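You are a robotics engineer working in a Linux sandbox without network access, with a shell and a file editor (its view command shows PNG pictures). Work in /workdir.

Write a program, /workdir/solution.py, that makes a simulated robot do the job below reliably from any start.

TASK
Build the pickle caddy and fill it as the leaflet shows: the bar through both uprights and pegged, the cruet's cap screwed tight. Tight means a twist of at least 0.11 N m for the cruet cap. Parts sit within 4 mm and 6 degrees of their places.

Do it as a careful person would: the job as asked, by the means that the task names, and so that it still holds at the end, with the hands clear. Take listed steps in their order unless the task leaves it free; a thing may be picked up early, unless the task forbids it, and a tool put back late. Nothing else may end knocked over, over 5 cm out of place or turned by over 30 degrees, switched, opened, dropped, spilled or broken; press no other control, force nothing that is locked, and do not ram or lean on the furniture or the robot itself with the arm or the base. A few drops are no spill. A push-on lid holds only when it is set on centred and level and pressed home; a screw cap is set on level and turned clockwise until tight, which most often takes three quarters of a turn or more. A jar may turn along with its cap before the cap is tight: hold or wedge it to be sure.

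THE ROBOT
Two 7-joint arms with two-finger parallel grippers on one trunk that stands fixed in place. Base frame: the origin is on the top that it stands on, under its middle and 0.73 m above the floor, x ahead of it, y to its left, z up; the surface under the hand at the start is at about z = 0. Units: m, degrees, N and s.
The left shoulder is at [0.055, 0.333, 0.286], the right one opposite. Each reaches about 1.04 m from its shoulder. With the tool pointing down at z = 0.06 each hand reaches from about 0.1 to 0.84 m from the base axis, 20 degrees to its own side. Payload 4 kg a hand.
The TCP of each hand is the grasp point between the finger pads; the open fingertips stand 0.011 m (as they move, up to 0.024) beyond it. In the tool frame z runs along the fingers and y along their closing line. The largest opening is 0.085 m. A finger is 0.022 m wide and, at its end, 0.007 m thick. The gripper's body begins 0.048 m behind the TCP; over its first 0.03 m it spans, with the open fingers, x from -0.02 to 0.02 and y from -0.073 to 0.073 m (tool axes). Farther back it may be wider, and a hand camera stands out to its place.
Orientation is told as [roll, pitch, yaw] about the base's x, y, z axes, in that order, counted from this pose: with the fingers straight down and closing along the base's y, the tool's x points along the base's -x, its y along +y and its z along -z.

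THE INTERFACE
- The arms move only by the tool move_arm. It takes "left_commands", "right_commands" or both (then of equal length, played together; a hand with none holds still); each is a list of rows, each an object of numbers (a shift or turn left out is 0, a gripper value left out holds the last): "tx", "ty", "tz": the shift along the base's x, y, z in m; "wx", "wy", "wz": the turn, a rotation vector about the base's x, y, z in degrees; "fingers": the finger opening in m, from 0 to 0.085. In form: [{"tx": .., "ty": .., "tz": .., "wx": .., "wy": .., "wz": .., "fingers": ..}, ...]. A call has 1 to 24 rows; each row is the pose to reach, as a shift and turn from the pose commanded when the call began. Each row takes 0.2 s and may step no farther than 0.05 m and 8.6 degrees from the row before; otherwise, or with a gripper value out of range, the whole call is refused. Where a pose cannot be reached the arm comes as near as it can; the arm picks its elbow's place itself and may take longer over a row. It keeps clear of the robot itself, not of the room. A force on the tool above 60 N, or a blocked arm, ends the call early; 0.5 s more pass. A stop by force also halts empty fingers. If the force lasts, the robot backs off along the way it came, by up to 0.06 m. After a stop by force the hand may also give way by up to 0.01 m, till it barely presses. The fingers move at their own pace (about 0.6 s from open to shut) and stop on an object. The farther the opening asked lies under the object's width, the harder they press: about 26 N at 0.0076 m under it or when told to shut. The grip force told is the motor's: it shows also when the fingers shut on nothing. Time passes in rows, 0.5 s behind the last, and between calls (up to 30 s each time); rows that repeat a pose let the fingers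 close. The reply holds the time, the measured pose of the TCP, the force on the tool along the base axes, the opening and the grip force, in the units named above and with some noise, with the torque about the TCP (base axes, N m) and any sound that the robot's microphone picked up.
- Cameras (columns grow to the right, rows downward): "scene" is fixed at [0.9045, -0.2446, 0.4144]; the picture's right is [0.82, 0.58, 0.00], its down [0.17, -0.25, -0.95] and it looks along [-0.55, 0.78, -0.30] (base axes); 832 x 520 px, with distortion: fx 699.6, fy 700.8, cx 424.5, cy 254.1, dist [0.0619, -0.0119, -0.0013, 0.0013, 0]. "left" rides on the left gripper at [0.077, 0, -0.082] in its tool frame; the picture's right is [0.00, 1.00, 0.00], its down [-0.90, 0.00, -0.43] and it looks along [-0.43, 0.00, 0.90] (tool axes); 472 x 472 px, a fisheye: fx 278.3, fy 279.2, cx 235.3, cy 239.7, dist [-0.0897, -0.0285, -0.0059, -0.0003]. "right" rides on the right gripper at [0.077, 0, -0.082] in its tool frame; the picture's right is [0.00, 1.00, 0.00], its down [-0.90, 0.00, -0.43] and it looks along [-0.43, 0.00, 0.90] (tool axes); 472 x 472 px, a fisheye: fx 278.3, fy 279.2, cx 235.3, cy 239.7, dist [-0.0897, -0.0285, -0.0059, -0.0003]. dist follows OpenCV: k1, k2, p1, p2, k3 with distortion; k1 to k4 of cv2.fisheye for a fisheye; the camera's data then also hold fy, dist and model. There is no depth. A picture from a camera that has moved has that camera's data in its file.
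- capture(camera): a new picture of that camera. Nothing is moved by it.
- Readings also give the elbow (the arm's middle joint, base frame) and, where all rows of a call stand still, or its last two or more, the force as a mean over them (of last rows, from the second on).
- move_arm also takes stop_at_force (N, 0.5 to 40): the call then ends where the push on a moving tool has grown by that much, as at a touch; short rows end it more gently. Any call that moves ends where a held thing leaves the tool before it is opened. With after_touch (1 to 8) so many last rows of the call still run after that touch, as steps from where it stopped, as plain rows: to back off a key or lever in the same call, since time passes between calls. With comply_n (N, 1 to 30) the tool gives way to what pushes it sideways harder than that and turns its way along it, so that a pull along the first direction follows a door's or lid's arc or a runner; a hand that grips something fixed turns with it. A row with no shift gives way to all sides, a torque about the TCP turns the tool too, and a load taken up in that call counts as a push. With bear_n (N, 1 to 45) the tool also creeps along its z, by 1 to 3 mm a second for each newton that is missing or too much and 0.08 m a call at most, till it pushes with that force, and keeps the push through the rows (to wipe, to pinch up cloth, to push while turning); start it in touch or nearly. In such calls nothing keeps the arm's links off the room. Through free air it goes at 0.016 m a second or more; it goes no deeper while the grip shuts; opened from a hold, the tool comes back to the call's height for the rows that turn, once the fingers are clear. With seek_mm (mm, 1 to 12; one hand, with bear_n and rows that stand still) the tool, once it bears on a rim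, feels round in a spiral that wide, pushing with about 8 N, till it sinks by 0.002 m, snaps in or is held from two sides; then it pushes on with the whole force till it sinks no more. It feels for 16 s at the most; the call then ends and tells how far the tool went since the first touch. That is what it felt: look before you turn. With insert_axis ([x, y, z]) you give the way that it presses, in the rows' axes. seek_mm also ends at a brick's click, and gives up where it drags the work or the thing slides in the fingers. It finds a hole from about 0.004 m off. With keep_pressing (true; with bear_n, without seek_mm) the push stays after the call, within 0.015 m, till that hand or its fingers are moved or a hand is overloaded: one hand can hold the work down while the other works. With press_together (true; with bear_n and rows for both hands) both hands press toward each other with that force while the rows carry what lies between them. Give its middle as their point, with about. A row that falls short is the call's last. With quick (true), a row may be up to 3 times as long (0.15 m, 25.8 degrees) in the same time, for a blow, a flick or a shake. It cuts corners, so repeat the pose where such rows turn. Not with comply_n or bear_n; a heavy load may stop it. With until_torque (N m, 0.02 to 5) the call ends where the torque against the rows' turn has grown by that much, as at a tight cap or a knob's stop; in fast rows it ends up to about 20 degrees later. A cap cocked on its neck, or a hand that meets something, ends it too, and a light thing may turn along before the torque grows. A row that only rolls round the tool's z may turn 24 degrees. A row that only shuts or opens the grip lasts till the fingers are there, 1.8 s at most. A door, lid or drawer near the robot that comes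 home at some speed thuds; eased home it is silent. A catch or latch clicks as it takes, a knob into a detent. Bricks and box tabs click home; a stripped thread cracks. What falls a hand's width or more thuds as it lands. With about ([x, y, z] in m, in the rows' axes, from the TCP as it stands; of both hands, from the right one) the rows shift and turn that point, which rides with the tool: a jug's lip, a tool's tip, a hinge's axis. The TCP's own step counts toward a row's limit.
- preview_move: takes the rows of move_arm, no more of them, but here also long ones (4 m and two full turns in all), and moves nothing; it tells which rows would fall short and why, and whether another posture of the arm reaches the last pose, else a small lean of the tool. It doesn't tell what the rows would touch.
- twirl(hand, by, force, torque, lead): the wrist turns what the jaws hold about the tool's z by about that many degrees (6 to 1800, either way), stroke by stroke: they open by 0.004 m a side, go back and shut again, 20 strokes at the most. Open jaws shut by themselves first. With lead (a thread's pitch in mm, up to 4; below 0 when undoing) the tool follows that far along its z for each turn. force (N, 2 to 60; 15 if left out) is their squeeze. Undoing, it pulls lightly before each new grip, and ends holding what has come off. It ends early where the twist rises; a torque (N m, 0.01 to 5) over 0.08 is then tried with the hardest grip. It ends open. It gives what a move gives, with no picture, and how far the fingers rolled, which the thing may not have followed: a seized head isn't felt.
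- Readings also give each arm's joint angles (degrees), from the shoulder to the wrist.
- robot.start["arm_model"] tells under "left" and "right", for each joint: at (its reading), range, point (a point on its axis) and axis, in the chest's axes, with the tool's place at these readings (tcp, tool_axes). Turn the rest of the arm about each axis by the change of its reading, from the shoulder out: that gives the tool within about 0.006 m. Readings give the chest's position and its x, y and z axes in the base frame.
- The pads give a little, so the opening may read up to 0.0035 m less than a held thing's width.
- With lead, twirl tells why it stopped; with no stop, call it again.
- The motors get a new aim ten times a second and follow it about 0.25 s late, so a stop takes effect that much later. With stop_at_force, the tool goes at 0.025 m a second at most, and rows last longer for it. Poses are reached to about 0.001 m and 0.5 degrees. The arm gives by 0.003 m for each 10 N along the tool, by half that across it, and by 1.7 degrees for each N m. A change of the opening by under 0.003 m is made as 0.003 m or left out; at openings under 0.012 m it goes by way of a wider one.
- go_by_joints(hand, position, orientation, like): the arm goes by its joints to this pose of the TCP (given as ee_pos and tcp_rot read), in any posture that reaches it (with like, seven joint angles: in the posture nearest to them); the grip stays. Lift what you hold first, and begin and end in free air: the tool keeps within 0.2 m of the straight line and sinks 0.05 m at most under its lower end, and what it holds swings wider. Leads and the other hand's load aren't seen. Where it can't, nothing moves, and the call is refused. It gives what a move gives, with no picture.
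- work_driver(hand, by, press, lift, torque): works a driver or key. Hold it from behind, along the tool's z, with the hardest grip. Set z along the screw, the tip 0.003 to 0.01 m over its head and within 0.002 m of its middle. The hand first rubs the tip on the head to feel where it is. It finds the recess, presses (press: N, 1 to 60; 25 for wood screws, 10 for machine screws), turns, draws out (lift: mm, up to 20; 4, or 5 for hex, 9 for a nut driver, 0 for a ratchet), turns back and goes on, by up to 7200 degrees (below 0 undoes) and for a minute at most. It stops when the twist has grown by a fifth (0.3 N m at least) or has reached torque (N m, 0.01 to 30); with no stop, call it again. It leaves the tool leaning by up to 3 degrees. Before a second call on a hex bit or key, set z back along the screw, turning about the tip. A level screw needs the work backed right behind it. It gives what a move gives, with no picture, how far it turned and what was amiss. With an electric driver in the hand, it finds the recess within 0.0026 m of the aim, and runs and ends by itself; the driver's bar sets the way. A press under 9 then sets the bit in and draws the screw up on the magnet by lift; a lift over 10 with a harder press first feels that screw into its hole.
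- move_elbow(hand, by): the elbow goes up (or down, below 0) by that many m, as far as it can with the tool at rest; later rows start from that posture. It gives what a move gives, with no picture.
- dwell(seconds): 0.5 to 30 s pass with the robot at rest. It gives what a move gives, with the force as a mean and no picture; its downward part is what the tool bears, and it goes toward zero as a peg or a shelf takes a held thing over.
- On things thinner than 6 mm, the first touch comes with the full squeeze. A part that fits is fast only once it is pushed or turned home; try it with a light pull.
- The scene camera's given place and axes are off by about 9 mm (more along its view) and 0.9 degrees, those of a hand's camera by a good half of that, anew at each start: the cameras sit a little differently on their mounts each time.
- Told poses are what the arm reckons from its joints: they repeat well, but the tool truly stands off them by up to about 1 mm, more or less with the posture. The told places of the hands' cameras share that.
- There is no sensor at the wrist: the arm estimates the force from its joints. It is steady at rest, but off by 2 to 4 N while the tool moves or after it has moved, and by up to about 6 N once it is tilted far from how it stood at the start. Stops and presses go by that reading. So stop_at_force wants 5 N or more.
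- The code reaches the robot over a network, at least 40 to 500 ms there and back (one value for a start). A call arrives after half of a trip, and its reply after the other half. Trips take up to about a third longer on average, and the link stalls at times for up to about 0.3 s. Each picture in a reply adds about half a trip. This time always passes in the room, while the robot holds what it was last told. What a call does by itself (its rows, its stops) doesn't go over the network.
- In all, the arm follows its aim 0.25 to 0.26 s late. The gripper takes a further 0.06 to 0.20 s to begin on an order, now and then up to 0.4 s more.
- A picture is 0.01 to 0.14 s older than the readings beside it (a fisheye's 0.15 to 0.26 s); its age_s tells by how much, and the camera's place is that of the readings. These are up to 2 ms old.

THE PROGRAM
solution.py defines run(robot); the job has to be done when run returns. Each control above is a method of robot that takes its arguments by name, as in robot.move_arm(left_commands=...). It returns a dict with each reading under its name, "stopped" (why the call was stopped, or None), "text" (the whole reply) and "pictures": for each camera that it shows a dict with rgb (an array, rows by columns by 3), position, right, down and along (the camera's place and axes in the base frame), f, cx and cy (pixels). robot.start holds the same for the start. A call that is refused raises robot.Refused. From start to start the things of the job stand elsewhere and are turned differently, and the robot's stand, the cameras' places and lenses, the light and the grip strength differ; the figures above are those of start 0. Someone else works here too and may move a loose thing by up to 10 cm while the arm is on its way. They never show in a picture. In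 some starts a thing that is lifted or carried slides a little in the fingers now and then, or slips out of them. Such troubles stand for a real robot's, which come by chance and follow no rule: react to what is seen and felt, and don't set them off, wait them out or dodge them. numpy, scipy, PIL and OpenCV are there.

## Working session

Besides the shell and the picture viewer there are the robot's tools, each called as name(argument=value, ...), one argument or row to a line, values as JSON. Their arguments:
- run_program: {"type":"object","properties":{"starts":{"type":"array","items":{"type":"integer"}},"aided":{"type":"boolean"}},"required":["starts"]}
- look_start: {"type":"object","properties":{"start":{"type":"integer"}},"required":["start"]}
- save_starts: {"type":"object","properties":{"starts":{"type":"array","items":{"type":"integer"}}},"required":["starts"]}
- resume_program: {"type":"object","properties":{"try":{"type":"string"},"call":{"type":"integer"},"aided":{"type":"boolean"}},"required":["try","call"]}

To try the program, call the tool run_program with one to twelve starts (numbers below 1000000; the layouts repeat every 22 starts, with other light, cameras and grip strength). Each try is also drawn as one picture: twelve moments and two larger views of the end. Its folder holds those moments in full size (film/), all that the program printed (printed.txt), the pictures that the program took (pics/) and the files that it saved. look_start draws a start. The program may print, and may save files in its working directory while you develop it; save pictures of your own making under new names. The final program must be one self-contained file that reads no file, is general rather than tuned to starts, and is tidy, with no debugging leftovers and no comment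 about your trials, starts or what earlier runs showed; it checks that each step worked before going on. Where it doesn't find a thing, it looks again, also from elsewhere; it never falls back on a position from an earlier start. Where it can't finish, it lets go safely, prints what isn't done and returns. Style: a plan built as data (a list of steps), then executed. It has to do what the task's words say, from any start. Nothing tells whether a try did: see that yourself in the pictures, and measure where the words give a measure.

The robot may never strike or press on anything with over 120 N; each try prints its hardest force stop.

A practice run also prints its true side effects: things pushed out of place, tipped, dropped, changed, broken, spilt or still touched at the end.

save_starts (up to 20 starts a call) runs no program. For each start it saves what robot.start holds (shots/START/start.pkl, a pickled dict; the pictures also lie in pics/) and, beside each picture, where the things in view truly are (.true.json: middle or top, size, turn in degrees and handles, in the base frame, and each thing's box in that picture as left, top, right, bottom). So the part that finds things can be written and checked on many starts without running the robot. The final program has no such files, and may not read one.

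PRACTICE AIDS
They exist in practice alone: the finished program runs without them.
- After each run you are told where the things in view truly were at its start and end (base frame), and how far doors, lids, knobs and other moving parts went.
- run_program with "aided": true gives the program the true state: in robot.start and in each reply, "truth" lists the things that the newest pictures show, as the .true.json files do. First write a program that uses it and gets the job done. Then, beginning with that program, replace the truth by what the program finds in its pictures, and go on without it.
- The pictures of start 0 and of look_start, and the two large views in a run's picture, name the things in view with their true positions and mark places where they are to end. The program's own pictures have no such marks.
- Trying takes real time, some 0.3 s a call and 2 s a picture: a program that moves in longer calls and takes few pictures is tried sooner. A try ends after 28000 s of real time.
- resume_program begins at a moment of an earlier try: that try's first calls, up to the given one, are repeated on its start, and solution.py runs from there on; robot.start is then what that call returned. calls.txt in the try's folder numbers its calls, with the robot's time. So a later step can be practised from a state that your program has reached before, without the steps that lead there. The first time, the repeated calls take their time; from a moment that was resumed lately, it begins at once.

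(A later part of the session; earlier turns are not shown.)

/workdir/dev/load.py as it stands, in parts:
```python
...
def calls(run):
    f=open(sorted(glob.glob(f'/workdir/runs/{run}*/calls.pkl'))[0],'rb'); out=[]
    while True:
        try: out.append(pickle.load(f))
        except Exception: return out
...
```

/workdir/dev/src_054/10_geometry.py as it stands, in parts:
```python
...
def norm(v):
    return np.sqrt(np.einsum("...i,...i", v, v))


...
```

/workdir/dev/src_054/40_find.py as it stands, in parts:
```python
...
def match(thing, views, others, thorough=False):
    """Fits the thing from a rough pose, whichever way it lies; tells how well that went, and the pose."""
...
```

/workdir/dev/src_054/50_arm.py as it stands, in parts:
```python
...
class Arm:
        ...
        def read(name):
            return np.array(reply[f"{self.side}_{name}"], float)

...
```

```bash
cd /workdir && sed -n 83,125p runs/055_start407/calls.txt | tr '\n' ';'; echo; ls runs/055_start407/pics | head -80 | tr '\n' ' '; cat src/50_arm.py; cat dev/trace.py; cat dev/mkres.py | head -40
```

```text
83 142.1 s move_arm;84 143.2 s dwell;85 143.2 s capture;86 146.5 s move_arm;87 147.5 s dwell;88 147.6 s capture;89 151.1 s move_arm;90 152.2 s dwell;91 152.2 s capture;92 155.2 s move_arm;93 156.3 s dwell;94 156.4 s capture;95 157.3 s move_arm;96 159.6 s move_arm;97 161.3 s move_arm;98 162.6 s move_arm;99 164.4 s move_arm;100 166.9 s move_arm;101 167.9 s move_arm;102 169.5 s move_arm;103 170.6 s dwell;104 170.7 s capture;105 174.2 s move_arm;106 175.2 s dwell;107 175.3 s capture;108 183.9 s move_arm;109 185.0 s dwell;110 185.1 s capture;111 188.6 s move_arm;112 189.6 s dwell;113 189.7 s capture;114 201.2 s move_arm;115 201.9 s move_arm;116 203.0 s dwell;117 203.1 s capture;118 205.2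 s move_arm;119 206.2 s dwell;120 206.3 s capture;121 209.0 s move_arm;122 210.1 s dwell;123 210.1 s capture;124 212.0 s move_arm;125 213.0 s dwell;
000_left.json 000_left.png 000_right.json 000_right.png 000_scene.json 000_scene.png 006_left.json 006_left.png 009_left.json 009_left.png 013_left.json 013_left.png 016_left.json 016_left.png 020_left.json 020_left.png 023_left.json 023_left.png 027_left.json 027_left.png 031_left.json 031_left.png 035_left.json 035_left.png 039_left.json 039_left.png 043_left.json 043_left.png 047_left.json 047_left.png 051_left.json 051_left.png 054_left.json 054_left.png 063_left.json 063_left.png 074_left.json 074_left.png 078_left.json 078_left.png 081_left.json 081_left.png 085_left.json 085_left.png 093_left.json 093_left.png 103_left.json 103_left.png 107_left.json 107_left.png 110_left.json 110_left.png 114_left.json 114_left.png 125_left.json 125_left.png 129_left.json 129_left.png 133_left.json 133_left.png 136_left.json 136_left.png 141_left.json 141_left.png 144_left.json 144_left.png 147_left.json 147_left.png 151_left.json 151_left.png 154_left.json 154_left.png 157_left.json 157_left.png 161_left.json 161_left.png 164_left.json 164_left.png 167_left.json 167_left.png # ---------------------------------------------------------------- moving an arm

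POINTING_DOWN = np.diag([-1.0, 1.0, -1.0])
SHUT, WIDE_OPEN = 1 * MM, 85 * MM


def tool_axes(yaw, lean=(0, 0, 0)):
    return turn(lean) @ turn(yaw * Z) @ POINTING_DOWN


def backed(tool, distance):
    return shifted(tool, -distance * tool[:3, 2])


def mirrored(pose):
    mirror = np.diag([1, -1, 1, 1])
    return mirror @ pose @ mirror


def gap_between(a, b):
    """The distance and the angle between two poses."""
    return norm(b[:3, 3] - a[:3, 3]), norm(turn_vector(b[:3, :3] @ a[:3, :3].T))


def line(start, end, step=45 * MM, angle=8 * DEG):
    """Poses along the straight way from start (left out) to end."""
    distance, rotation = gap_between(start, end)
    count = max(1, int(np.ceil(max(distance / step, rotation / angle))))
    shift, spin = end[:3, 3] - start[:3, 3], turn_vector(end[:3, :3] @ start[:3, :3].T)
    return [frame(start[:3, 3] + shift * k / count, turn(spin * k / count) @ start[:3, :3])
            for k in range(1, count + 1)]


def rows_through(poses, step=45 * MM, angle=8 * DEG):
    """Evenly paced poses along a chain of poses, the first left out; they halt at its sharp corners."""
    rows, passed = [poses[0]], []
    for pose in (pose for a, b in zip(poses, poses[1:]) for pose in line(a, b, step / 6, angle / 6)):
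        distance, rotation = gap_between(rows[-1], pose)
        chord = unit(pose[:3, 3] - rows[-1][:3, 3])
        cut = max((norm(np.cross(chord, other[:3, 3] - rows[-1][:3, 3])) for other in passed), default=0)
        if distance > step or rotation > angle or cut > 3 * MM:
            rows.append(passed[-1])
            passed = []
        passed.append(pose)
    rows.append(poses[-1])
    paced = []
    for before, row, after in zip(rows, rows[1:], rows[2:]):
        arriving, leaving = row[:3, 3] - before[:3, 3], after[:3, 3] - row[:3, 3]
        sharp = norm(arriving) > 15 * MM and angle_between(arriving, leaving) > 40 * DEG
        paced += [row, row] if sharp else [row]
    return paced + line(rows[-2], rows[-1], 0.4 * step)


class Arm:
    """The readings and the moves of one arm. The right one is told as seen in a mirror, where it is a left one."""

    def __init__(self, robot, side):
        self.robot, self.side = robot, side
        self.signs = np.ones(6) if side == "left" else np.array([1, -1, 1, -1, 1, -1])
        self.note(robot.start)

    def note(self, reply):
        def read(name):
            return np.array(reply[f"{self.side}_{name}"], float)

        shift, spin = np.split(self.signs, 2)
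        rotation = Rotation.from_euler("xyz", spin * read("tcp_rot"), degrees=True).as_matrix()
        self.pose = frame(shift * read("ee_pos"), rotation @ POINTING_DOWN)
        self.force, self.torque = shift * read("wrist_force"), spin * read("torque")
        self.opening, self.squeeze, self.stopped = float(read("opening")), float(read("grip_force")), reply["stopped"]

    def _commands(self, poses, opening):
        rows = []
        for pose in poses:
            step = np.r_[pose[:3, 3] - self.pose[:3, 3], turn_vector(pose[:3, :3] @ self.pose[:3, :3].T) / DEG]
            rows.append(dict(zip(("tx", "ty", "tz", "wx", "wy", "wz"), map(float, self.signs * step))))
            if opening is not None:
                rows[-1]["fingers"] = float(np.clip(opening, 0, WIDE_OPEN))
        return {f"{self.side}_commands": rows}

    def play(self, poses, opening=None, **options):
        """Plays the poses as rows; tells whether all of them ran."""
        while poses:
            rows, poses = poses[:24], poses[24:]
            self.note(self.robot.move_arm(**self._commands(rows, opening), **options))
            if self.stopped:
                return False
            if poses:
                poses = line(self.pose, poses[0]) + poses[1:]
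        return True

    def move(self, pose, step=45 * MM, opening=None, **options):
        return self.play(line(self.pose, pose, step), opening, **options)

    def set_opening(self, opening):
        self.play([self.pose], opening)

    def take_posture(self, pose, joints):
        """Goes to the pose by the joints, in the posture nearest to these angles."""
        angles = Rotation.from_matrix(pose[:3, :3] @ POINTING_DOWN).as_euler("xyz", degrees=True)
        position, orientation = np.split(self.signs * np.r_[pose[:3, 3], angles], 2)
        self.note(self.robot.go_by_joints(hand=self.side, position=position.tolist(), orientation=orientation.tolist(),
                                          like=joints))

    def raise_elbow(self):
        self.note(self.robot.move_elbow(hand=self.side, by=0.1))

    def rest(self, seconds=0.5):
        self.note(self.robot.dwell(seconds=seconds))


# ---- dev only: tracing
import pickle as _pk, time as _tm, traceback as _tb, os as _os
_TN={'caddy base':'base','white pickle crock':'white crock','blue pickle crock':'blue crock','soy cruet':'cruet','chilli shaker':'shaker','caddy upright':'upright','locking peg':'peg','carrying bar':'bar','white crock lid':'white lid','blue crock lid':'blue lid','cruet cap':'cap'}
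def _r(v,k=1000,n=1): return '('+' '.join('%.*f'%(n,x*k) for x in v)+')'
class Rec:
    def __init__(s,robot):
        s.r=robot; s.start=robot.start; s.Refused=robot.Refused; s.f=open('log.txt','a'); s.p=open('calls.pkl','ab'); s.n=0; s.truth=[]; s.t=robot.start['t']; s.w=None; s.o=open('states.pkl','ab')
        _pk.dump(('start',{},robot.start),s.p)
    def say(s,*a): print(*a,file=s.f,flush=True)
    def __getattr__(s,name):
        def call(**kw):
            s.n+=1
            try: r=getattr(s.r,name)(**kw)
            except s.Refused as e:
                s.say('#%d'%s.n,name,'REFUSED',e); _pk.dump((name,kw,str(e)),s.p); raise
            _pk.dump((name,kw,r),s.p); s.p.flush()
            if name=='capture':
                s.truth=r.get('truth') or []
                _pk.dump((s.n,_state(s.w)),s.o); s.o.flush()
            opt=' '.join('%s=%s'%(k[:6],np.round(v,3).tolist()) for k,v in kw.items() if not k.endswith('commands') and not isinstance(v,str) and k!='insert_axis')
            rows=kw.get('left_commands') or kw.get('right_commands') or []
            extra=[l for l in r['text'].split('\n') if l.strip() and not l.startswith(('left_','right_','t:','chest','left joints','right joints'))]
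            if 'left_ee_pos' in r:
                s.t=r['t']; h='right' if 'right_commands' in kw else 'left'; extra=[l for l in extra if not l.startswith('stops so')]
                s.say('  #%d'%s.n,name[:4]+' R'*(h=='right'),len(rows),opt,'t%.0f'%r['t'],_r(r[h+'_ee_pos']),_r(r[h+'_tcp_rot'],1),'F'+_r(r[h+'_wrist_force'],1),'T'+_r(r[h+'_torque'],1,2),'op%.1f'%(r[h+'_opening']*1000),_r(r[h+'_joint angles'],1,0),extra or '')
            else: s.say('  #%d'%s.n,name[:4])
            return r
        return call
    def vs(s,t):
        if t.pose is None: return t.name+' none'
        out='%s %s T%.1f'%(t.name,_r(t.centre),tilt_of(t.pose)/DEG)
        c=[x for x in s.truth if _TN.get(x['name'])==t.name.rstrip(' 12')]
        if c:
            x=min(c,key=lambda x:norm(t.centre-x['centre']))
            out+=' err%s trueT%d'%(_r(t.centre-x['centre']),x['tilt'])
            if not t.solid.round: out+=' yawerr%.1f'%(wrap(2*(heading(t.pose[:3,0])-x['yaw']*DEG))/2/DEG)
        return out
def _state(w):
    return dict(things={k:(t.name,t.pose) for k,t in w.things.items()},seats=w.seats,mount=w.mount.offset,taken_from=w.taken_from,load=w.load and w.load.name,grip=w.grip and tuple(w.grip.__dict__.values()),in_hand=w.in_hand)
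def _restore(w,st):
    w.helper.arm.note(w.robot.start)
    for k,(n,p) in st['things'].items():
        so,pa=PARTS[n] if n in PARTS else ({'table':TABLE,'column':COLUMN,'board':BOARD,'leaflet':LEAFLET_STAND}.get(n) or RACKS[PARTS[k[8:]][0]],'black')
        w.things[k]=Thing(n,so,pa,np.array(p))
    w.seats={k:np.array(v) for k,v in st['seats'].items()}; w.mount.offset=np.array(st['mount'])
    w.taken_from=st.get('taken_from'); w.as_taken=st['in_hand'] and np.array(st['in_hand'])
    w.load=st['load'] and w.things[st['load']]; w.grip=st['grip'] and Grip(*st['grip']); w.in_hand=None if st['in_hand'] is None else np.array(st['in_hand'])
_SC=[]
_fit=fit
def fit(*a,**k):
    r=_fit(*a,**k); _SC.append(r); return r
def _wrap(name,after=None,before=None):
    meth=hasattr(Worker,name); f=getattr(Worker,name) if meth else globals()[name]
    def g(w,*a,**k):
        R=w.robot; t0=_tm.process_time(); n0=len(_SC)
        if before: R.say(name.upper(),before(w,R,*a))
        r=f(w,*a,**k)
        if after: R.say(name.upper(),after(w,R,r,*a),'sc'+_r(_SC[n0:][-6:],100,0),'cpu%.0f'%(_tm.process_time()-t0))
        return r
    if meth: setattr(Worker,name,g)
    else: globals()[name]=g
_wrap('survey',lambda w,R,r:'\n    '.join(R.vs(t) for t in w.things.values() if t.name in PARTS or t.name in('table','leaflet','board')))
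_wrap('locate',lambda w,R,r,t,v:'%.2f '%r+R.vs(t))
_wrap('take',lambda w,R,r,t,h,v:R.vs(t),lambda w,R,t,h,v:'%s cost%.1f grip%s tilt%.0f roll%.0f>%.0f'%(t.name,h.cost,np.round(h.grip.point).tolist(),180-tilt_of(h.take)/DEG,polar(h.take)[3]/DEG,polar(h.leave)[3]/DEG))
_wrap('see_base',lambda w,R,r,v:R.vs(w.base))
_wrap('see_load',lambda w,R,r,v:'%s slide%.1f '%(r,w.slide*1000)+R.vs(w.load)+' inhand'+_r(w.in_hand[:3,3])+_r(w.in_hand[:3,2],57.3))
def _slid(w,R):
    T={x['name']:x for x in R.truth}
    if 'caddy base' in T and 'carrying bar' in T: return ' true %.1f'%((np.array(T['carrying bar']['centre'])-T['caddy base']['centre'])@w.base.pose[:3,0]*1000)
    return ''
_wrap('see_slide',lambda w,R,r,t,v:t.name+' seat'+_r(w.seats['bar'][:3,3])+_slid(w,R)+' best %.2f views %d'%(max(_SC[-9:]),len(v)))
_wrap('see_lean',lambda w,R,r,v,o:'%.1f best %.2f'%(r*1000,max(_SC[-5:])))
_wrap('rock_bar',None,lambda w,R,*a:_slid(w,R))
_wrap('see_bar',lambda w,R,r,v:R.vs(w.things['bar'])+' seat'+_r(w.seats['bar'][:3,3]))
_wrap('find_resting_bar',lambda w,R,r:R.vs(w.things['bar'])+' seat'+_r(w.seats['bar'][:3,3]))
_wrap('insert',lambda w,R,r,s:'height %.1f'%((w.load.pose[2,3]-s.seat(w)[2,3])*1000))
_wrap('is_seated',lambda w,R,r,s,v:str(r)+' '+R.vs(w.things[s.part]))
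_wrap('find_base',None,lambda w,R:'')
_wrap('turn_cap',lambda w,R,r,s,a,*b:'twist %.3f angle %.0f '%(r,a/DEG)+str([(x['yaw'],x['centre'][2],x['tilt']) for x in R.truth if x['name'] in('cruet cap','soy cruet')]))
_wrap('enter_window',lambda w,R,r,d,f:'%s tip %.1f'%(r,tip_place(w,d)*1000))
_wrap('slide_bar',lambda w,R,r,d,f:'tip %.1f '%(tip_place(w,d)*1000)+R.vs(w.load))
_wrap('get_help',lambda w,R,r,t,*a:str(r)+' '+R.vs(t))
_wrap('drag',lambda w,R,r,t:str(r)+' '+R.vs(t),lambda w,R,t:R.vs(t))
_wrap('set_right',None,lambda w,R,t,v,*a:t.name)
_wrap('recover',None,lambda w,R:'')
_wrap('find_strays',None,lambda w,R:str(w.strays))
_carry_out=carry_out
def carry_out(w,step,*a):
    R=w.robot; R.say('==== STEP',step.part,'call',R.n,'t%.0f'%R.t); _pk.dump((('step',step.part,R.n),_state(w)),R.o); R.o.flush()
    ok=_carry_out(w,step,*a); R.say('==== DONE' if ok else '==== FAILED',step.part,'t%.0f'%R.t); return ok
_init=Worker.__init__
def _init2(w,robot): _init(w,robot); robot.w=w
Worker.__init__=_init2
_Tinit=Trouble.__init__
_ROBOT=[]
def _Tinit2(e,m): _Tinit(e,m); _ROBOT and _ROBOT[0].say('!!!! TROUBLE',m)
Trouble.__init__=_Tinit2
_run=run
def _main(robot): _run(robot)
def run(robot):
    robot=Rec(robot); _ROBOT.append(robot)
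    try: _main(robot)
    except Exception: robot.say(_tb.format_exc()); print(_tb.format_exc()[-600:])
    if robot.w: _pk.dump((('step','end',robot.n),_state(robot.w)),robot.o); robot.o.flush()
"""mkres.py RUN STEPNAME [laststep] [extra.py]: builds solution.py that goes on from that step of that run; prints the call number"""
import sys,pickle,glob,subprocess,numpy as np
def states(run):
    f=open(sorted(glob.glob(f'/workdir/runs/{run}*/states.pkl'))[0],'rb'); out={}
    while True:
        try: k,v=pickle.load(f); out[k]=v
        except EOFError: return out
def plain(x):
    if isinstance(x,np.ndarray): return np.round(x,7).tolist()
    if isinstance(x,dict): return {k:plain(v) for k,v in x.items()}
    if isinstance(x,(tuple,list)): return tuple(plain(v) for v in x)
    if isinstance(x,np.generic): return x.item()
    return x
run,name=sys.argv[1:3]; last=sys.argv[3] if len(sys.argv)>3 else 'peg 2'
S=states(run); k=[k for k in S if isinstance(k,tuple) and k[1]==name][0]
open('/workdir/dev/_res.py','w').write(f'''
_ST={plain(S[k])!r}
def _main(robot):
    if robot.start['t']<1: return _run(robot)
    w=Worker(robot); _restore(w,_ST)
    if '_exp' in globals(): return _exp(w,robot)
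    for step in PLAN:
        if step.part not in w.seats or step.part=={name!r}:
            if not carry_out(w,step): break
        if step.part=={last!r}: break
    if 'peg 2' in w.seats: print('review',[s.part for s in review(w)])
    w.withdraw()
''')
subprocess.run(['/workdir/build.sh','dev/trace.py','dev/_res.py']+sys.argv[4:]); print('call',k[2])
```

```bash
cd /workdir && python3 - <<'E'
from PIL import Image
import glob,json
d='runs/055_start407/pics/'
ns=['103','107','110','114','125','129']
ims=[Image.open(d+n+'_left.png').convert('RGB') for n in ns]
W=Image.new('RGB',(472*3,472*2))
for i,im in enumerate(ims): W.paste(im,(472*(i%3),472*(i//3)))
W.save('dev/m407.png')
for n in ns: print(n,json.load(open(d+n+'_left.json')).get('position'))
E
ls runs/055_start407/film
```

```text
103 [0.3378, 0.7664, 0.2718]
107 [0.5162, 0.7033, 0.2317]
110 [0.5585, 0.5926, 0.231]
114 [0.5976, 0.6719, 0.1601]
125 [0.4816, 0.702, 0.2612]
129 [0.3666, 0.7218, 0.2609]
00_0s.png
01_36s.png
02_83s.png
03_121s.png
04_155s.png
05_223s.png
06_283s.png
07_397s.png
08_508s.png
09_732s.png
10_861s.png
11_984s.png
```

View /workdir/dev/m407.png

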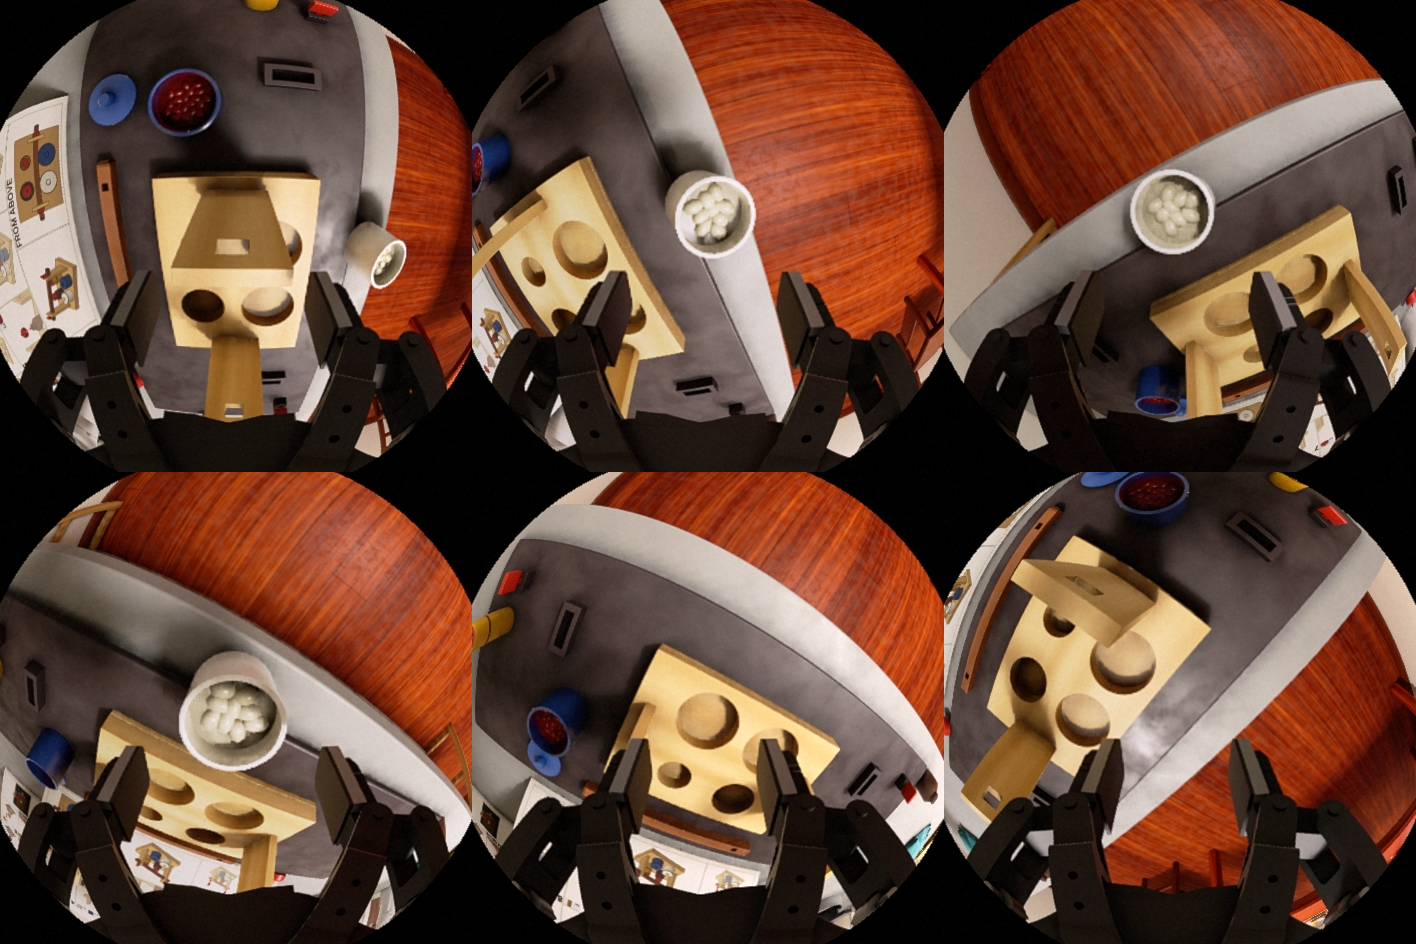

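```bash
cd /workdir && cat > solution.py <<'E'
def run(robot):
    s=robot.start
    for k in ('t','left_ee_pos','left_tcp_rot','left_opening','left_wrist_force','stopped'): print(k,s.get(k))
    print(s['text'][-600:])
    r=robot.capture(camera='scene')
    for x in r.get('truth') or []:
        if 'crock' in x['name'] or 'cruet' in x['name']: print(x['name'],x['centre'],x.get('yaw'),x.get('tilt'))
E
cat dev/t33.py; python3 - <<'E'
import json,glob
for f in sorted(glob.glob('/workdir/runs/055_start400/pics/*_left.json'),key=lambda f:int(f.split('/')[-1].split('_')[0])):
    j=json.load(open(f)); print(f.split('/')[-1][:-10],[round(x,3) for x in j['position']],end=' | ')
E
```

```text
import re,sys,glob,numpy as np
for d in sorted(glob.glob('/workdir/runs/%s*'%sys.argv[1])):
    rel=[];tw=[]
    try: L=open(d+'/log.txt').read().split('\n')
    except Exception: continue
    for l in L:
        m=re.match(r'TURN_CAP twist (\S+) angle (\d+) \[(.*)\]',l)
        if m:
            ts=sorted(eval('['+m.group(3)+']'),key=lambda t:t[1])
            if len(ts)==2: rel.append(ts[0][0]-ts[1][0]); tw.append(float(m.group(1)))
    if not rel: continue
    import pickle
    f=open(d+'/calls.pkl','rb'); last=None
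    while True:
        try: n,k,r=pickle.load(f)
        except Exception: break
        if n=='capture' and not isinstance(r,str):
            T={x['name']:x for x in r.get('truth') or []}
            if 'soy cruet' in T and 'cruet cap' in T: last=T['soy cruet']['yaw']-T['cruet cap']['yaw']
    u=np.degrees(np.unwrap(np.radians(rel+[last]))); u-=u[0]
    print(d[-7:],' '.join('%.0f'%x for x in u[7:]),'| twists',tw[7:])
000 [0.384, 0.626, 0.374] | 006 [0.225, 0.864, 0.361] | 010 [0.258, 0.646, 0.361] | 014 [0.33, 0.478, 0.36] | 017 [0.366, 0.292, 0.361] | 021 [0.447, 0.401, 0.361] | 025 [0.437, 0.64, 0.361] | 029 [0.417, 0.86, 0.361] | 033 [0.295, 0.855, 0.319] | 037 [0.471, 0.557, 0.325] | 041 [0.489, 0.594, 0.326] | 045 [0.448, 0.603, 0.325] | 049 [0.442, 0.526, 0.306] | 053 [0.518, 0.435, 0.306] | 057 [0.442, 0.527, 0.268] | 066 [0.468, 0.571, 0.264] | 077 [0.47, 0.574, 0.273] | 081 [0.39, 0.91, 0.305] | 084 [0.504, 0.89, 0.306] | 088 [0.441, 0.926, 0.269] | 096 [0.442, 0.747, 0.264] | 107 [0.442, 0.747, 0.274] | 110 [0.326, 0.54, 0.236] | 114 [0.402, 0.448, 0.237] | 117 [0.41, 0.518, 0.176] | 125 [0.581, 0.607, 0.172] | 136 [0.586, 0.612, 0.181] | 139 [0.338, 0.945, 0.237] | 143 [0.378, 0.834, 0.236] | 146 [0.314, 0.949, 0.19] | 154 [0.492, 0.7, 0.187] | 163 [0.492, 0.702, 0.195] | 167 [0.363, 0.399, 0.218] | 170 [0.379, 0.302, 0.217] | 173 [0.413, 0.33, 0.171] | 181 [0.453, 0.369, 0.146] | 189 [0.435, 0.382, 0.217] | 192 [0.385, 0.297, 0.217] | 195 [0.43, 0.399, 0.181] | 203 [0.564, 0.605, 0.211] | 214 [0.563, 0.606, 0.231] | 217 [0.197, 1.039, 0.211] | 221 [0.272, 0.975, 0.211] | 224 [0.157, 1.041, 0.17] | 232 [0.372, 0.896, 0.156] | 239 [0.36, 0.902, 0.218] | 242 [0.41, 0.816, 0.219] | 246 [0.347, 0.905, 0.181] | 253 [0.492, 0.702, 0.21] | 264 [0.491, 0.701, 0.229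] | 267 [0.405, 0.323, 0.237] | 270 [0.404, 0.205, 0.237] | 274 [0.36, 0.214, 0.196] | 282 [0.497, 0.539, 0.204] | 291 [0.487, 0.54, 0.213] | 294 [0.306, 0.255, 0.168] | 298 [0.331, 0.365, 0.165] | 301 [0.337, 0.344, 0.128] | 311 [0.352, 0.39, 0.249] | 314 [0.399, 0.293, 0.194] | 317 [0.378, 0.413, 0.202] | 320 [0.361, 0.316, 0.201] | 324 [0.258, 0.238, 0.112] | 331 [0.337, 0.422, 0.172] | 339 [0.387, 0.296, 0.209] | 342 [0.435, 0.382, 0.21] | 345 [0.386, 0.445, 0.169] | 352 [0.442, 0.619, 0.221] | 360 [0.442, 0.623, 0.241] | 364 [0.513, 0.528, 0.196] | 374 [0.513, 0.529, 0.195] | 385 [0.513, 0.529, 0.194] | 395 [0.512, 0.529, 0.194] | 406 [0.512, 0.529, 0.193] | 415 [0.513, 0.53, 0.191] | 425 [0.514, 0.528, 0.19] | 435 [0.513, 0.529, 0.19] | 444 [0.512, 0.529, 0.189] | 456 [0.513, 0.529, 0.188] | 468 [0.512, 0.528, 0.188] | 480 [0.512, 0.529, 0.189] | 492 [0.512, 0.529, 0.189] | 503 [0.512, 0.529, 0.189] | 515 [0.512, 0.529, 0.189] | 526 [0.511, 0.53, 0.189] | 537 [0.479, 0.478, 0.238] | 541 [0.381, 0.927, 0.25] | 544 [0.303, 1.018, 0.25] | 547 [0.323, 1.016, 0.22] | 554 [0.47, 0.676, 0.215] | 563 [0.47, 0.676, 0.228] | 567 [0.287, 0.719, 0.241] | 570 [0.327, 0.608, 0.241] | 573 [0.26, 0.702, 0.171] | 581 [0.491, 0.412, 0.242] | 584 [0.491, 0.411, 0.244] | 589 [0.486, 0.436, 0.242] | 592 [0.47, 0.549, 0.243] | 599 [0.478, 0.574, 0.362] | 602 [0.555, 0.482, 0.364] | 605 [0.461, 0.617, 0.292] | 612 [0.457, 0.654, 0.242] | 614 [0.457, 0.654, 0.242] | 619 [0.451, 0.679, 0.243] | 622 [0.448, 0.703, 0.242] | 626 [0.448, 0.703, 0.243] | 629 [0.448, 0.704, 0.243] | 637 [0.466, 0.657, 0.363] | 640 [0.542, 0.568, 0.363] | 643 [0.545, 0.444, 0.334] | 646 [0.529, 0.543, 0.334] | 649 [0.537, 0.399, 0.219] | 652 [0.521, 0.303, 0.217] | 655 [0.548, 0.358, 0.206] | 663 [0.556, 0.496, 0.316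] | 670 [0.555, 0.495, 0.323] | 673 [0.556, 0.498, 0.334] | 676 [0.48, 0.561, 0.334] | 679 [0.425, 0.754, 0.333] | 682 [0.518, 0.718, 0.334] | 685 [0.454, 0.659, 0.293] | 697 [0.425, 0.753, 0.334] | 700 [0.518, 0.72, 0.335] | 703 [0.466, 0.979, 0.23] | 706 [0.524, 0.902, 0.222] | 709 [0.521, 0.937, 0.217] | 716 [0.509, 0.69, 0.329] | 724 [0.501, 0.689, 0.336] | 727 [0.528, 0.694, 0.335] | 730 [0.451, 0.759, 0.334] | 735 [0.471, 0.558, 0.325] | 738 [0.49, 0.595, 0.325] | 741 [0.448, 0.605, 0.325] | 
```

resume_program(
  try="055_start407",
  call=99,
  aided=true,
)

```text
start 407: the program ran to its end; ended at 165 s after 1 calls; force stops 0; side effects: caddy onions is still touched; picture: runs/056_start407/film.png
truly, at the start (base frame, m): caddy base middle [0.341, 0.6, 0.024], turned 91.0 degrees; white pickle crock middle [0.491, 0.632, 0.033], turned 32.0 degrees; blue pickle crock middle [0.298, 0.772, 0.038], turned -29.0 degrees; soy cruet middle [0.455, 0.216, 0.037], turned -67.0 degrees; chilli shaker middle [0.358, 0.904, 0.052], turned -159.0 degrees; caddy upright middle [0.395, 0.401, 0.085], turned 91.0 degrees; locking peg middle [0.427, 0.312, 0.038], turned 91.0 degrees; caddy upright middle [0.386, 0.801, 0.085], turned 91.0 degrees; locking peg middle [0.414, 0.892, 0.038], turned 91.0 degrees; carrying bar middle [0.211, 0.598, 0.02], turned 91.0 degrees; white crock lid middle [0.303, 0.233, 0.023], turned -4.0 degrees; blue crock lid middle [0.215, 0.787, 0.025], turned 173.0 degrees; cruet cap middle [0.164, 0.355, 0.021], turned 170.0 degrees; pickle caddy leaflet middle [0.045, 0.6, 0.133], turned 90.0 degrees; folded yellow t-shirt middle [0.335, -0.445, 0.031], turned 91.0 degrees; folded yellow t-shirt middle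 [0.325, -0.449, 0.01], turned 89.0 degrees
truly, at the end (base frame, m): caddy base middle [0.34, 0.6, 0.024], turned 91.0 degrees; white pickle crock middle [0.427, 0.631, 0.068], turned 32.0 degrees; blue pickle crock middle [0.298, 0.772, 0.038], turned -29.0 degrees; soy cruet middle [0.455, 0.216, 0.037], turned -67.0 degrees; chilli shaker middle [0.358, 0.904, 0.052], turned -159.0 degrees; caddy upright middle [0.342, 0.512, 0.091], turned 91.0 degrees; locking peg middle [0.427, 0.312, 0.038], turned 91.0 degrees; caddy upright middle [0.338, 0.689, 0.091], turned 91.0 degrees; locking peg middle [0.414, 0.892, 0.038], turned 91.0 degrees; carrying bar middle [0.211, 0.598, 0.02], turned 91.0 degrees; white crock lid middle [0.303, 0.233, 0.023], turned -4.0 degrees; blue crock lid middle [0.215, 0.787, 0.025], turned 173.0 degrees; cruet cap middle [0.164, 0.355, 0.021], turned 170.0 degrees; black board middle [0.321, 0.6, 0.015], turned 91.0 degrees; teal t-shirt middle [0.278, -0.14, 0.022], its own corners (two of the hem, then the upper outer ends) [[0.329, -0.117, 0.003], [0.274, -0.146, 0.002], [0.246, -0.078, 0.001], [0.322, -0.255, 0.002]], the middle of its top edge [0.233, -0.175, 0.002], 22% lying open; folded yellow t-shirt middle [0.335, -0.445, 0.031], turned 91.0 degrees
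t 164.4
left_ee_pos [0.4325, 0.6314, 0.0897]
left_tcp_rot [-8.1, -15.4, -151.6]
left_opening 0.0561
left_wrist_force [-0.1, -0.1, -2.0]
stopped None
]
left_opening: 0.0561
left_grip_force: 22.4
left_joint angles: [-30.1, 46.3, 5.4, 81.2, 6.2, 67.2, 3.8]
left_elbow: [0.3209, 0.4871, 0.576]
right_ee_pos: [0.4002, -0.2198, 0.3292]
right_tcp_rot: [0.0, 0.0, 0.0]
right_wrist_force: [-0.5, 0.1, -0.5]
right_torque: [-0.01, -0.08, 0.24]
right_opening: 0.0852
right_grip_force: 0.0
right_joint angles: [-39.7, 26.3, -84.9, 93.5, 26.3, 84.5, 132.7]
right_elbow: [0.192, -0.4541, 0.666]
left joints allow a turn about the tool's z of: [210.0, -230.0]
chest position: [0.0002, -0.0001, 0.2858]
chest axes: [[1.0, 0.0, 0.0], [0.0, 1.0, 0.0], [0.0, 0.0, 1.0]]
white pickle crock [0.426, 0.631, 0.068] 32.0 17
blue pickle crock [0.298, 0.772, 0.038] -29.0 0
soy cruet [0.455, 0.216, 0.037] -67.0 0
white crock lid [0.303, 0.233, 0.023] -4.0 33
blue crock lid [0.215, 0.787, 0.025] 173.0 0
cruet cap [0.164, 0.355, 0.021] 170.0 36
```

resume_program(
  try="055_start407",
  call=100,
  aided=true,
)

```text
start 407: the program ran to its end; ended at 167 s after 1 calls; force stops 0; side effects: caddy onions on the floor; picture: runs/057_start407/film.png
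truly, at the start (base frame, m): caddy base middle [0.341, 0.6, 0.024], turned 91.0 degrees; white pickle crock middle [0.491, 0.632, 0.033], turned 32.0 degrees; blue pickle crock middle [0.298, 0.772, 0.038], turned -29.0 degrees; soy cruet middle [0.455, 0.216, 0.037], turned -67.0 degrees; chilli shaker middle [0.358, 0.904, 0.052], turned -159.0 degrees; caddy upright middle [0.395, 0.401, 0.085], turned 91.0 degrees; locking peg middle [0.427, 0.312, 0.038], turned 91.0 degrees; caddy upright middle [0.386, 0.801, 0.085], turned 91.0 degrees; locking peg middle [0.414, 0.892, 0.038], turned 91.0 degrees; carrying bar middle [0.211, 0.598, 0.02], turned 91.0 degrees; white crock lid middle [0.303, 0.233, 0.023], turned -4.0 degrees; blue crock lid middle [0.215, 0.787, 0.025], turned 173.0 degrees; cruet cap middle [0.164, 0.355, 0.021], turned 170.0 degrees; pickle caddy leaflet middle [0.045, 0.6, 0.133], turned 90.0 degrees; folded yellow t-shirt middle [0.335, -0.445, 0.031], turned 91.0 degrees; folded yellow t-shirt middle [0.325, -0.449, 0.01], turned 89.0 degrees
truly, at the end (base frame, m): caddy base middle [0.34, 0.6, 0.024], turned 91.0 degrees; white pickle crock middle [0.47, 0.71, -0.643], turned 134.0 degrees; blue pickle crock middle [0.298, 0.772, 0.038], turned -29.0 degrees; soy cruet middle [0.455, 0.216, 0.037], turned -67.0 degrees; chilli shaker middle [0.358, 0.904, 0.052], turned -159.0 degrees; caddy upright middle [0.342, 0.512, 0.091], turned 91.0 degrees; locking peg middle [0.427, 0.312, 0.038], turned 91.0 degrees; caddy upright middle [0.338, 0.689, 0.091], turned 91.0 degrees; locking peg middle [0.414, 0.892, 0.038], turned 91.0 degrees; carrying bar middle [0.211, 0.598, 0.02], turned 91.0 degrees; white crock lid middle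 [0.303, 0.233, 0.023], turned -4.0 degrees; blue crock lid middle [0.215, 0.787, 0.025], turned 173.0 degrees; cruet cap middle [0.164, 0.355, 0.021], turned 170.0 degrees; black board middle [0.321, 0.6, 0.015], turned 91.0 degrees; teal t-shirt middle [0.278, -0.14, 0.022], its own corners (two of the hem, then the upper outer ends) [[0.329, -0.117, 0.003], [0.274, -0.146, 0.002], [0.246, -0.078, 0.001], [0.322, -0.255, 0.002]], the middle of its top edge [0.233, -0.175, 0.002], 22% lying open; folded yellow t-shirt middle [0.335, -0.445, 0.031], turned 91.0 degrees
t 166.9
left_ee_pos [0.4222, 0.6627, 0.2416]
left_tcp_rot [-7.2, -13.5, -146.2]
left_opening 0.0477
left_wrist_force [-1.3, 1.5, 0.4]
stopped stopped in row 7 (left hand): the held thing left the tool; the commanded pose is now the measured one
w: [0.2679, 0.4771, 0.62]
right_ee_pos: [0.4002, -0.2198, 0.3293]
right_tcp_rot: [0.0, 0.0, 0.0]
right_wrist_force: [-1.2, -0.3, -0.7]
right_torque: [0.05, -0.19, 0.24]
right_opening: 0.0852
right_grip_force: 0.0
right_joint angles: [-39.7, 26.3, -84.9, 93.5, 26.3, 84.5, 132.7]
right_elbow: [0.192, -0.4541, 0.666]
left joints allow a turn about the tool's z of: [200.0, -230.0]
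chest position: [0.0002, -0.0001, 0.2858]
chest axes: [[1.0, 0.0, 0.0], [0.0, 1.0, 0.0], [0.0, 0.0, 1.0]]
heard: thud
stopped in row 7 (left hand): the held thing left the tool; the commanded pose is now the measured one
white pickle crock [0.521, 0.709, -0.669] 157.0 163
blue pickle crock [0.298, 0.772, 0.038] -29.0 0
soy cruet [0.455, 0.216, 0.037] -67.0 0
white crock lid [0.303, 0.233, 0.023] -4.0 33
blue crock lid [0.215, 0.787, 0.025] 173.0 0
cruet cap [0.164, 0.355, 0.021] 170.0 36
```

```bash
cd /workdir && python3 - <<'E'
import glob
caps=[int(l.split()[0]) for l in open('runs/055_start400/calls.txt') if 'capture' in l]
pics=sorted(int(f.split('/')[-1].split('_')[0]) for f in glob.glob('runs/055_start400/pics/*_left.json'))[1:]
print([(p,c) for p,c in zip(pics,caps) if 345<p<545])
E
cat > dev/t80.py <<'E'
import sys,glob,pickle,re,numpy as np
# highest TCP while a round part is carried
out={}
for d in sorted(glob.glob('/workdir/runs/%s*'%sys.argv[1])):
    try: f=open(d+'/calls.pkl','rb')
    except Exception: continue
    C=[]
    while True:
        try: C.append(pickle.load(f))
        except Exception: break
    L=open(d+'/log.txt').read().split('\n'); cur=None; row=[]; last=0
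    for l in L:
        m=re.match(r'  #(\d+)',l)
        if m: last=int(m.group(1))
        m=re.match(r'TAKE (white crock|blue crock|white lid|blue lid|cruet|cap|shaker) \(',l)
        if m:
            z=0; n=last+1; length=0
            while n<len(C) and C[n][0]=='move_arm' and not isinstance(C[n][2],str):
                p=C[n-1][2]['left_ee_pos']; rows=C[n][1].get('left_commands',[])
                P=np.array([p]+[[p[0]+r['tx'],p[1]+r['ty'],p[2]+r['tz']] for r in rows]); z=max(z,P[:,2].max()); length+=np.linalg.norm(np.diff(P,axis=0),axis=1).sum(); n+=1
            row.append('%s %.0f/%.0f'%(m.group(1).replace('white ','w').replace('blue ','b'),z*1000,length*1000)); out.setdefault(m.group(1).split()[-1],[]).append(z*1000)
    print(d[-7:],'; '.join(row))
for k,v in out.items(): print(k,len(v),np.percentile(v,(10,50,75,90,100)).round())
E
python3 dev/t80.py 054; cat src/20_parts.py
```

```text
[(352, 308), (360, 315), (364, 319), (374, 329), (385, 339), (395, 349), (406, 359), (415, 368), (425, 377), (435, 387), (444, 396), (456, 407), (468, 419), (480, 430), (492, 442), (503, 453), (515, 464), (526, 475), (537, 486), (541, 489), (544, 492)]
tart132 wcrock 257/479; bcrock 256/563; wlid 99/136; wlid 250/575; blid 252/473; cruet 173/422; cruet 262/645; cap 86/171; cap 238/479; shaker 213/339
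tart135 wcrock 254/840; wcrock 177/483; bcrock 184/433; wlid 137/237; wlid 154/339; blid 177/469; cruet 186/593; cap 160/445; shaker 179/213
tart137 wcrock 119/290; wcrock 258/487; bcrock 257/925; bcrock 259/569; wlid 99/177; wlid 250/554; blid 250/516; cruet 262/703; cap 86/173; cap 243/426; shaker 283/463
tart139 wcrock 258/539; bcrock 174/430; bcrock 258/527; wlid 99/104; wlid 248/599; blid 243/582; blid 245/431; cruet 192/641; cap 174/482; shaker 288/603
tart140 wcrock 130/205; bcrock 156/400; wlid 169/396; wlid 173/243; blid 173/558; cruet 190/420; cap 86/164; cap 201/352; shaker 161/173
tart143 wcrock 145/498; wcrock 258/664; bcrock 258/462; wlid 105/162; wlid 250/538; blid 250/488; cruet 260/701; cap 239/494; shaker 281/545
tart153 wcrock 258/477; bcrock 155/336; bcrock 256/596; wlid 251/529; blid 250/497; cruet 264/677; cap 85/197; cap 237/463; shaker 285/650
tart230 wcrock 126/291; wcrock 257/472; bcrock 255/580; bcrock 257/510; wlid 99/136; wlid 250/510; blid 247/601; cruet 259/614; cap 86/156; cap 242/402; shaker 89/324; shaker 162/482; shaker 286/466
tart234 wcrock 129/257; bcrock 187/372; bcrock 156/379; wlid 99/157; wlid 157/414; wlid 153/276; blid 154/459; cruet 130/363; cruet 188/549; cap 86/231; cap 168/369; shaker 155/306
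tart278 wcrock 129/256; bcrock 187/392; bcrock 156/323; wlid 99/161; wlid 155/362; blid 154/457; cruet 130/362; cruet 190/549; cap 86/234; cap 170/376; shaker 155/303
tart291 wcrock 120/291; wcrock 256/502; bcrock 257/910; bcrock 259/561; wlid 99/180; wlid 250/556; blid 248/515; cruet 262/700; cap 86/113; cap 240/446; shaker 281/471
tart307 wcrock 258/478; bcrock 155/336; bcrock 256/596; wlid 250/530; blid 250/505; cruet 263/678; cap 85/195; cap 237/462; shaker 285/651
crock 37 [129. 255. 257. 258. 259.]
lid 36 [ 99. 175. 250. 250. 252.]
cruet 15 [148. 192. 262. 263. 264.]
cap 21 [ 86. 168. 237. 240. 243.]
shaker 14 [155. 247. 284. 286. 288.]
# ---------------------------------------------------------------- the parts (sizes in mm)

BOARD_TOP = 12 * MM
WELLS = {"cruet": (-36, 36, 23.7, 6), "shaker": (36, 36, 17.7, 6),
         "white crock": (-36, -35, 28.7, 6), "blue crock": (36, -35, 28.7, 6)}
SLOT_X, PEG_X, WINDOW_Z = 88.5, 98.8, 124.5

BASE = Blocks([(-105, 105, -75, 75, 0, 24)],
              [(x - 5.3, x + 5.3, -18.3, 18.3, 6, 30) for x in (-SLOT_X, SLOT_X)], list(WELLS.values()))
UPRIGHT = Blocks([(-5, 5, -28, 28, 18, 146), (-5, 5, -18, 18, 0, 18)],
                 [(-9, 9, -8.5, 8.5, WINDOW_Z - 8.5, WINDOW_Z + 8.5)])
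PEG = Blocks([(-3.5, 3.5, -12, 12, 22, 52), (-3.5, 3.5, -3.5, 3.5, 0, 22)])
BAR = Blocks([(-122, 122, -8, 8, -8, 8), (-125, 125, -6.3, 6.3, -6.3, 6.3)],
             [(x - 4.1, x + 4.1, -4.1, 4.1, -12, 12) for x in (-PEG_X, PEG_X)])
UNDER_BAR = Blocks([(-125, 125, -8, 8, -140, 0)])
CROCK = Lathe([(0, 0), (28, 0), (28, 52), (24.5, 52), (24.5, 30), (0, 30)])
LID = Lathe([(0, 0), (24.5, 0), (24.5, 6), (28, 7.3), (28, 8.5), (14, 12), (7.8, 12), (7.8, 22), (6.2, 26), (0, 26)])
CRUET = Lathe([(0, 0), (23, 0), (23, 50), (14, 60), (10.6, 60), (10.6, 74), (8, 74), (8, 73), (0, 73)])
CAP = Lathe([(0, 12), (12, 12), (12, 0), (16, 0), (16, 14), (14, 17), (9, 19), (3.5, 20), (2.5, 28), (0, 28)])
SHAKER = Lathe([(0, 0), (17, 0), (17, 49.5), (17.3, 49.5), (17.3, 52.5), (17, 52.5), (17, 78), (13, 78),
                (13, 80), (0, 80)])
TABLE = Blocks([(-3000, 0, -1500, 1500, -30, 0)], outlined=False)
BOARD = Blocks([(-150, 150, -360, 360, 0, 12)])
LEAFLET = Blocks([(-328, 0, -210, 210, -2, 0)])
LEAFLET_SLOPE = 54 * DEG
LEAFLET_STAND = Blocks([(-328, 0, -210, 210, -190, 0)])
COLUMN = Lathe([(0, 0), (50, 0), (50, 330), (0, 330)])
RACKS = {UPRIGHT: Blocks([(-11, 11, -24, 24, 0, 16)], [(-5.5, 5.5, -18.5, 18.5, -9, 30)]),
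         PEG: Blocks([(-9, 9, -9, 9, 0, 18)], [(-4, 4, -4, 4, -9, 30)])}

# Spots whose paint tells which way round a part lies: the point, the way it faces, and the paint.
MARKS = {SHAKER: [((x, y, z), facing, paint) for x, y in ((9, 0), (-9, 0), (0, 9), (0, -9), (0, 0))
                  for z, facing, paint in ((80, Z, "red"), (0, -Z, "yellow dark"))],
         BAR: [(x * X + 8 * facing, facing, paint) for x in (-PEG_X, PEG_X)
               for facing, paint in ((Z, "dark"), (-Z, "dark"), (Y, "teak"), (-Y, "teak"))]}


@dataclass(eq=False)
class Thing:
    """Something in the room, with the pose at which it is believed to be."""
    name: str
    solid: Solid
    paint: str = None
    pose: np.ndarray = None

    @property
    def centre(self):
        return carry(self.pose, self.solid.middle)

    @property
    def skin(self):
        return carry(self.pose, self.solid.skin)

    def distance(self, points):
        return self.solid.distance(local(self.pose, points))

    def at(self, pose):
        return Thing(self.name, self.solid, self.paint, pose)


PARTS = {"base": (BASE, "wood white"), "upright 1": (UPRIGHT, "wood"), "upright 2": (UPRIGHT, "wood"),
         "bar": (BAR, "teak"), "shaker": (SHAKER, "yellow red"), "cruet": (CRUET, "brown"),
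         "blue crock": (CROCK, "blue red"), "blue lid": (LID, "blue"),
         "white crock": (CROCK, "cream white"), "white lid": (LID, "white"),
         "peg 1": (PEG, "red"), "peg 2": (PEG, "red"), "cap": (CAP, "red")}


# ---------------------------------------------------------------- the hand (tool axes, mm)

CAMERA_PLACE = np.array([77, 0, -82]) * MM


def fingertip(opening):
    """How far the fingertips stand beyond the TCP."""
    return np.sqrt((57 * MM) ** 2 - (opening / 2 - 4.9 * MM) ** 2) - 32.3 * MM


def hand_boxes(opening):
    """The hand as boxes: first the two pads and the two fingers, then links, body, cameras and wrist."""
    half, tip = opening / 2 / MM, fingertip(opening) / MM
    knuckle_y, knuckle_z = np.interp(half, (0, 25, 42.5), (63, 69, 69)), np.interp(half, (0, 42.5), (-63, -92))
    one_side = [(-11, 11, half, half + 7, tip - 38, tip), (-11, 11, half + 7, half + 13, tip - 38, tip - 5),
                (-15, 15, half + 1, half + 20, tip - 45, tip - 36), (-15, 15, half + 1, half + 33, tip - 54, tip - 42)]
    for t in (0.17, 0.5, 0.83):
        z = tip - 50 + t * (knuckle_z - tip + 50)
        outer = half + 33 + min(1, t + 0.17) * (knuckle_y - half - 33)
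        inner = max(0, half + 1 - (t + 0.17) * half * 1.1)
        one_side.append((-19, 19, inner, max(outer, half + 33), z - 9, z + 9))
    both = [b for x0, x1, y0, y1, z0, z1 in one_side for b in ((x0, x1, y0, y1, z0, z1), (x0, x1, -y1, -y0, z0, z1))]
    return both + [(-17, 17, -30, 30, -100, -48), (-36, 36, -38, 38, -165, -98), (-56, -30, -20, 20, -122, -82),
                   (62, 98, -14, 14, -118, -82), (35, 76, -46, 46, -168, -130), (-44, 44, -44, 44, -250, -165),
                   (-60, 60, -60, 60, -370, -250)]
```

```bash
cd /workdir && cat > solution.py <<'E'
def run(robot):
    s=robot.start
    print(s['t'],s.get('left_grip_force'),s.get('left_torque'))
    r=robot.capture(camera='left')
    for x in r.get('truth') or []:
        if 'cruet' in x['name']: print(x)
E
```

```text
(no output)
```

resume_program(
  try="055_start400",
  call=318,
  aided=true,
)

```text
start 400: the program ran to its end; ended at 649 s after 1 calls; force stops 0; side effects: none; picture: runs/058_start400/film.png
truly, at the start (base frame, m): caddy base middle [0.466, 0.584, 0.024], turned 99.0 degrees; white pickle crock middle [0.325, 0.465, 0.038], turned 90.0 degrees; blue pickle crock middle [0.31, 0.873, 0.038], turned 101.0 degrees; soy cruet middle [0.352, 0.265, 0.037], turned 88.0 degrees; chilli shaker middle [0.304, 0.942, 0.052], turned 21.0 degrees; caddy upright middle [0.44, 0.45, 0.085], turned 90.0 degrees; locking peg middle [0.47, 0.36, 0.038], turned 90.0 degrees; caddy upright middle [0.44, 0.85, 0.085], turned 90.0 degrees; locking peg middle [0.47, 0.94, 0.038], turned 90.0 degrees; carrying bar middle [0.26, 0.65, 0.02], turned 90.0 degrees; white crock lid middle [0.311, 0.341, 0.025], turned 8.0 degrees; blue crock lid middle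 [0.196, 0.964, 0.019], turned -42.0 degrees; cruet cap middle [0.205, 0.335, 0.02], turned 98.0 degrees; black board middle [0.37, 0.65, 0.015], turned 90.0 degrees; teal t-shirt middle [0.328, -0.09, 0.022], its own corners (two of the hem, then the upper outer ends) [[0.379, -0.067, 0.003], [0.324, -0.096, 0.002], [0.296, -0.028, 0.001], [0.372, -0.205, 0.002]], the middle of its top edge [0.283, -0.125, 0.002], 22% lying open; pickle caddy leaflet middle [0.104, 0.661, 0.133], turned 91.0 degrees
truly, at the end (base frame, m): caddy base middle [0.467, 0.584, 0.024], turned 99.0 degrees; white pickle crock middle [0.507, 0.554, 0.044], turned 84.0 degrees; blue pickle crock middle [0.496, 0.626, 0.044], turned 87.0 degrees; soy cruet middle [0.437, 0.544, 0.055], turned 174.0 degrees; chilli shaker middle [0.304, 0.942, 0.052], turned 21.0 degrees; caddy upright middle [0.48, 0.497, 0.091], turned 98.0 degrees; locking peg middle [0.47, 0.36, 0.038], turned 90.0 degrees; caddy upright middle [0.453, 0.672, 0.091], turned 99.0 degrees; locking peg middle [0.47, 0.94, 0.038], turned 90.0 degrees; carrying bar middle [0.26, 0.65, 0.02], turned 90.0 degrees; white crock lid middle [0.507, 0.554, 0.077], turned 44.0 degrees; blue crock lid middle [0.495, 0.626, 0.077], turned -51.0 degrees; cruet cap middle [0.437, 0.544, 0.1], turned -168.0 degrees; black board middle [0.37, 0.65, 0.015], turned 90.0 degrees; teal t-shirt middle [0.328, -0.09, 0.022], its own corners (two of the hem, then the upper outer ends) [[0.379, -0.067, 0.003], [0.324, -0.096, 0.002], [0.296, -0.028, 0.001], [0.372, -0.205, 0.002]], the middle of its top edge [0.283, -0.125, 0.002], 22% lying open; folded yellow t-shirt middle [0.385, -0.395, 0.031], turned 91.0 degrees
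648.5 0.1 [0.26, -0.06, -0.22]
{'name': 'soy cruet', 'centre': [0.437, 0.544, 0.055], 'size': [0.046, 0.046, 0.074], 'yaw': 174.0, 'tilt': 0, 'foot_top_z': [0.018, 0.092]}
{'name': 'cruet cap', 'centre': [0.437, 0.544, 0.1], 'size': [0.032, 0.032, 0.028], 'yaw': -168.0, 'tilt': 0, 'foot_top_z': [0.086, 0.114]}
```

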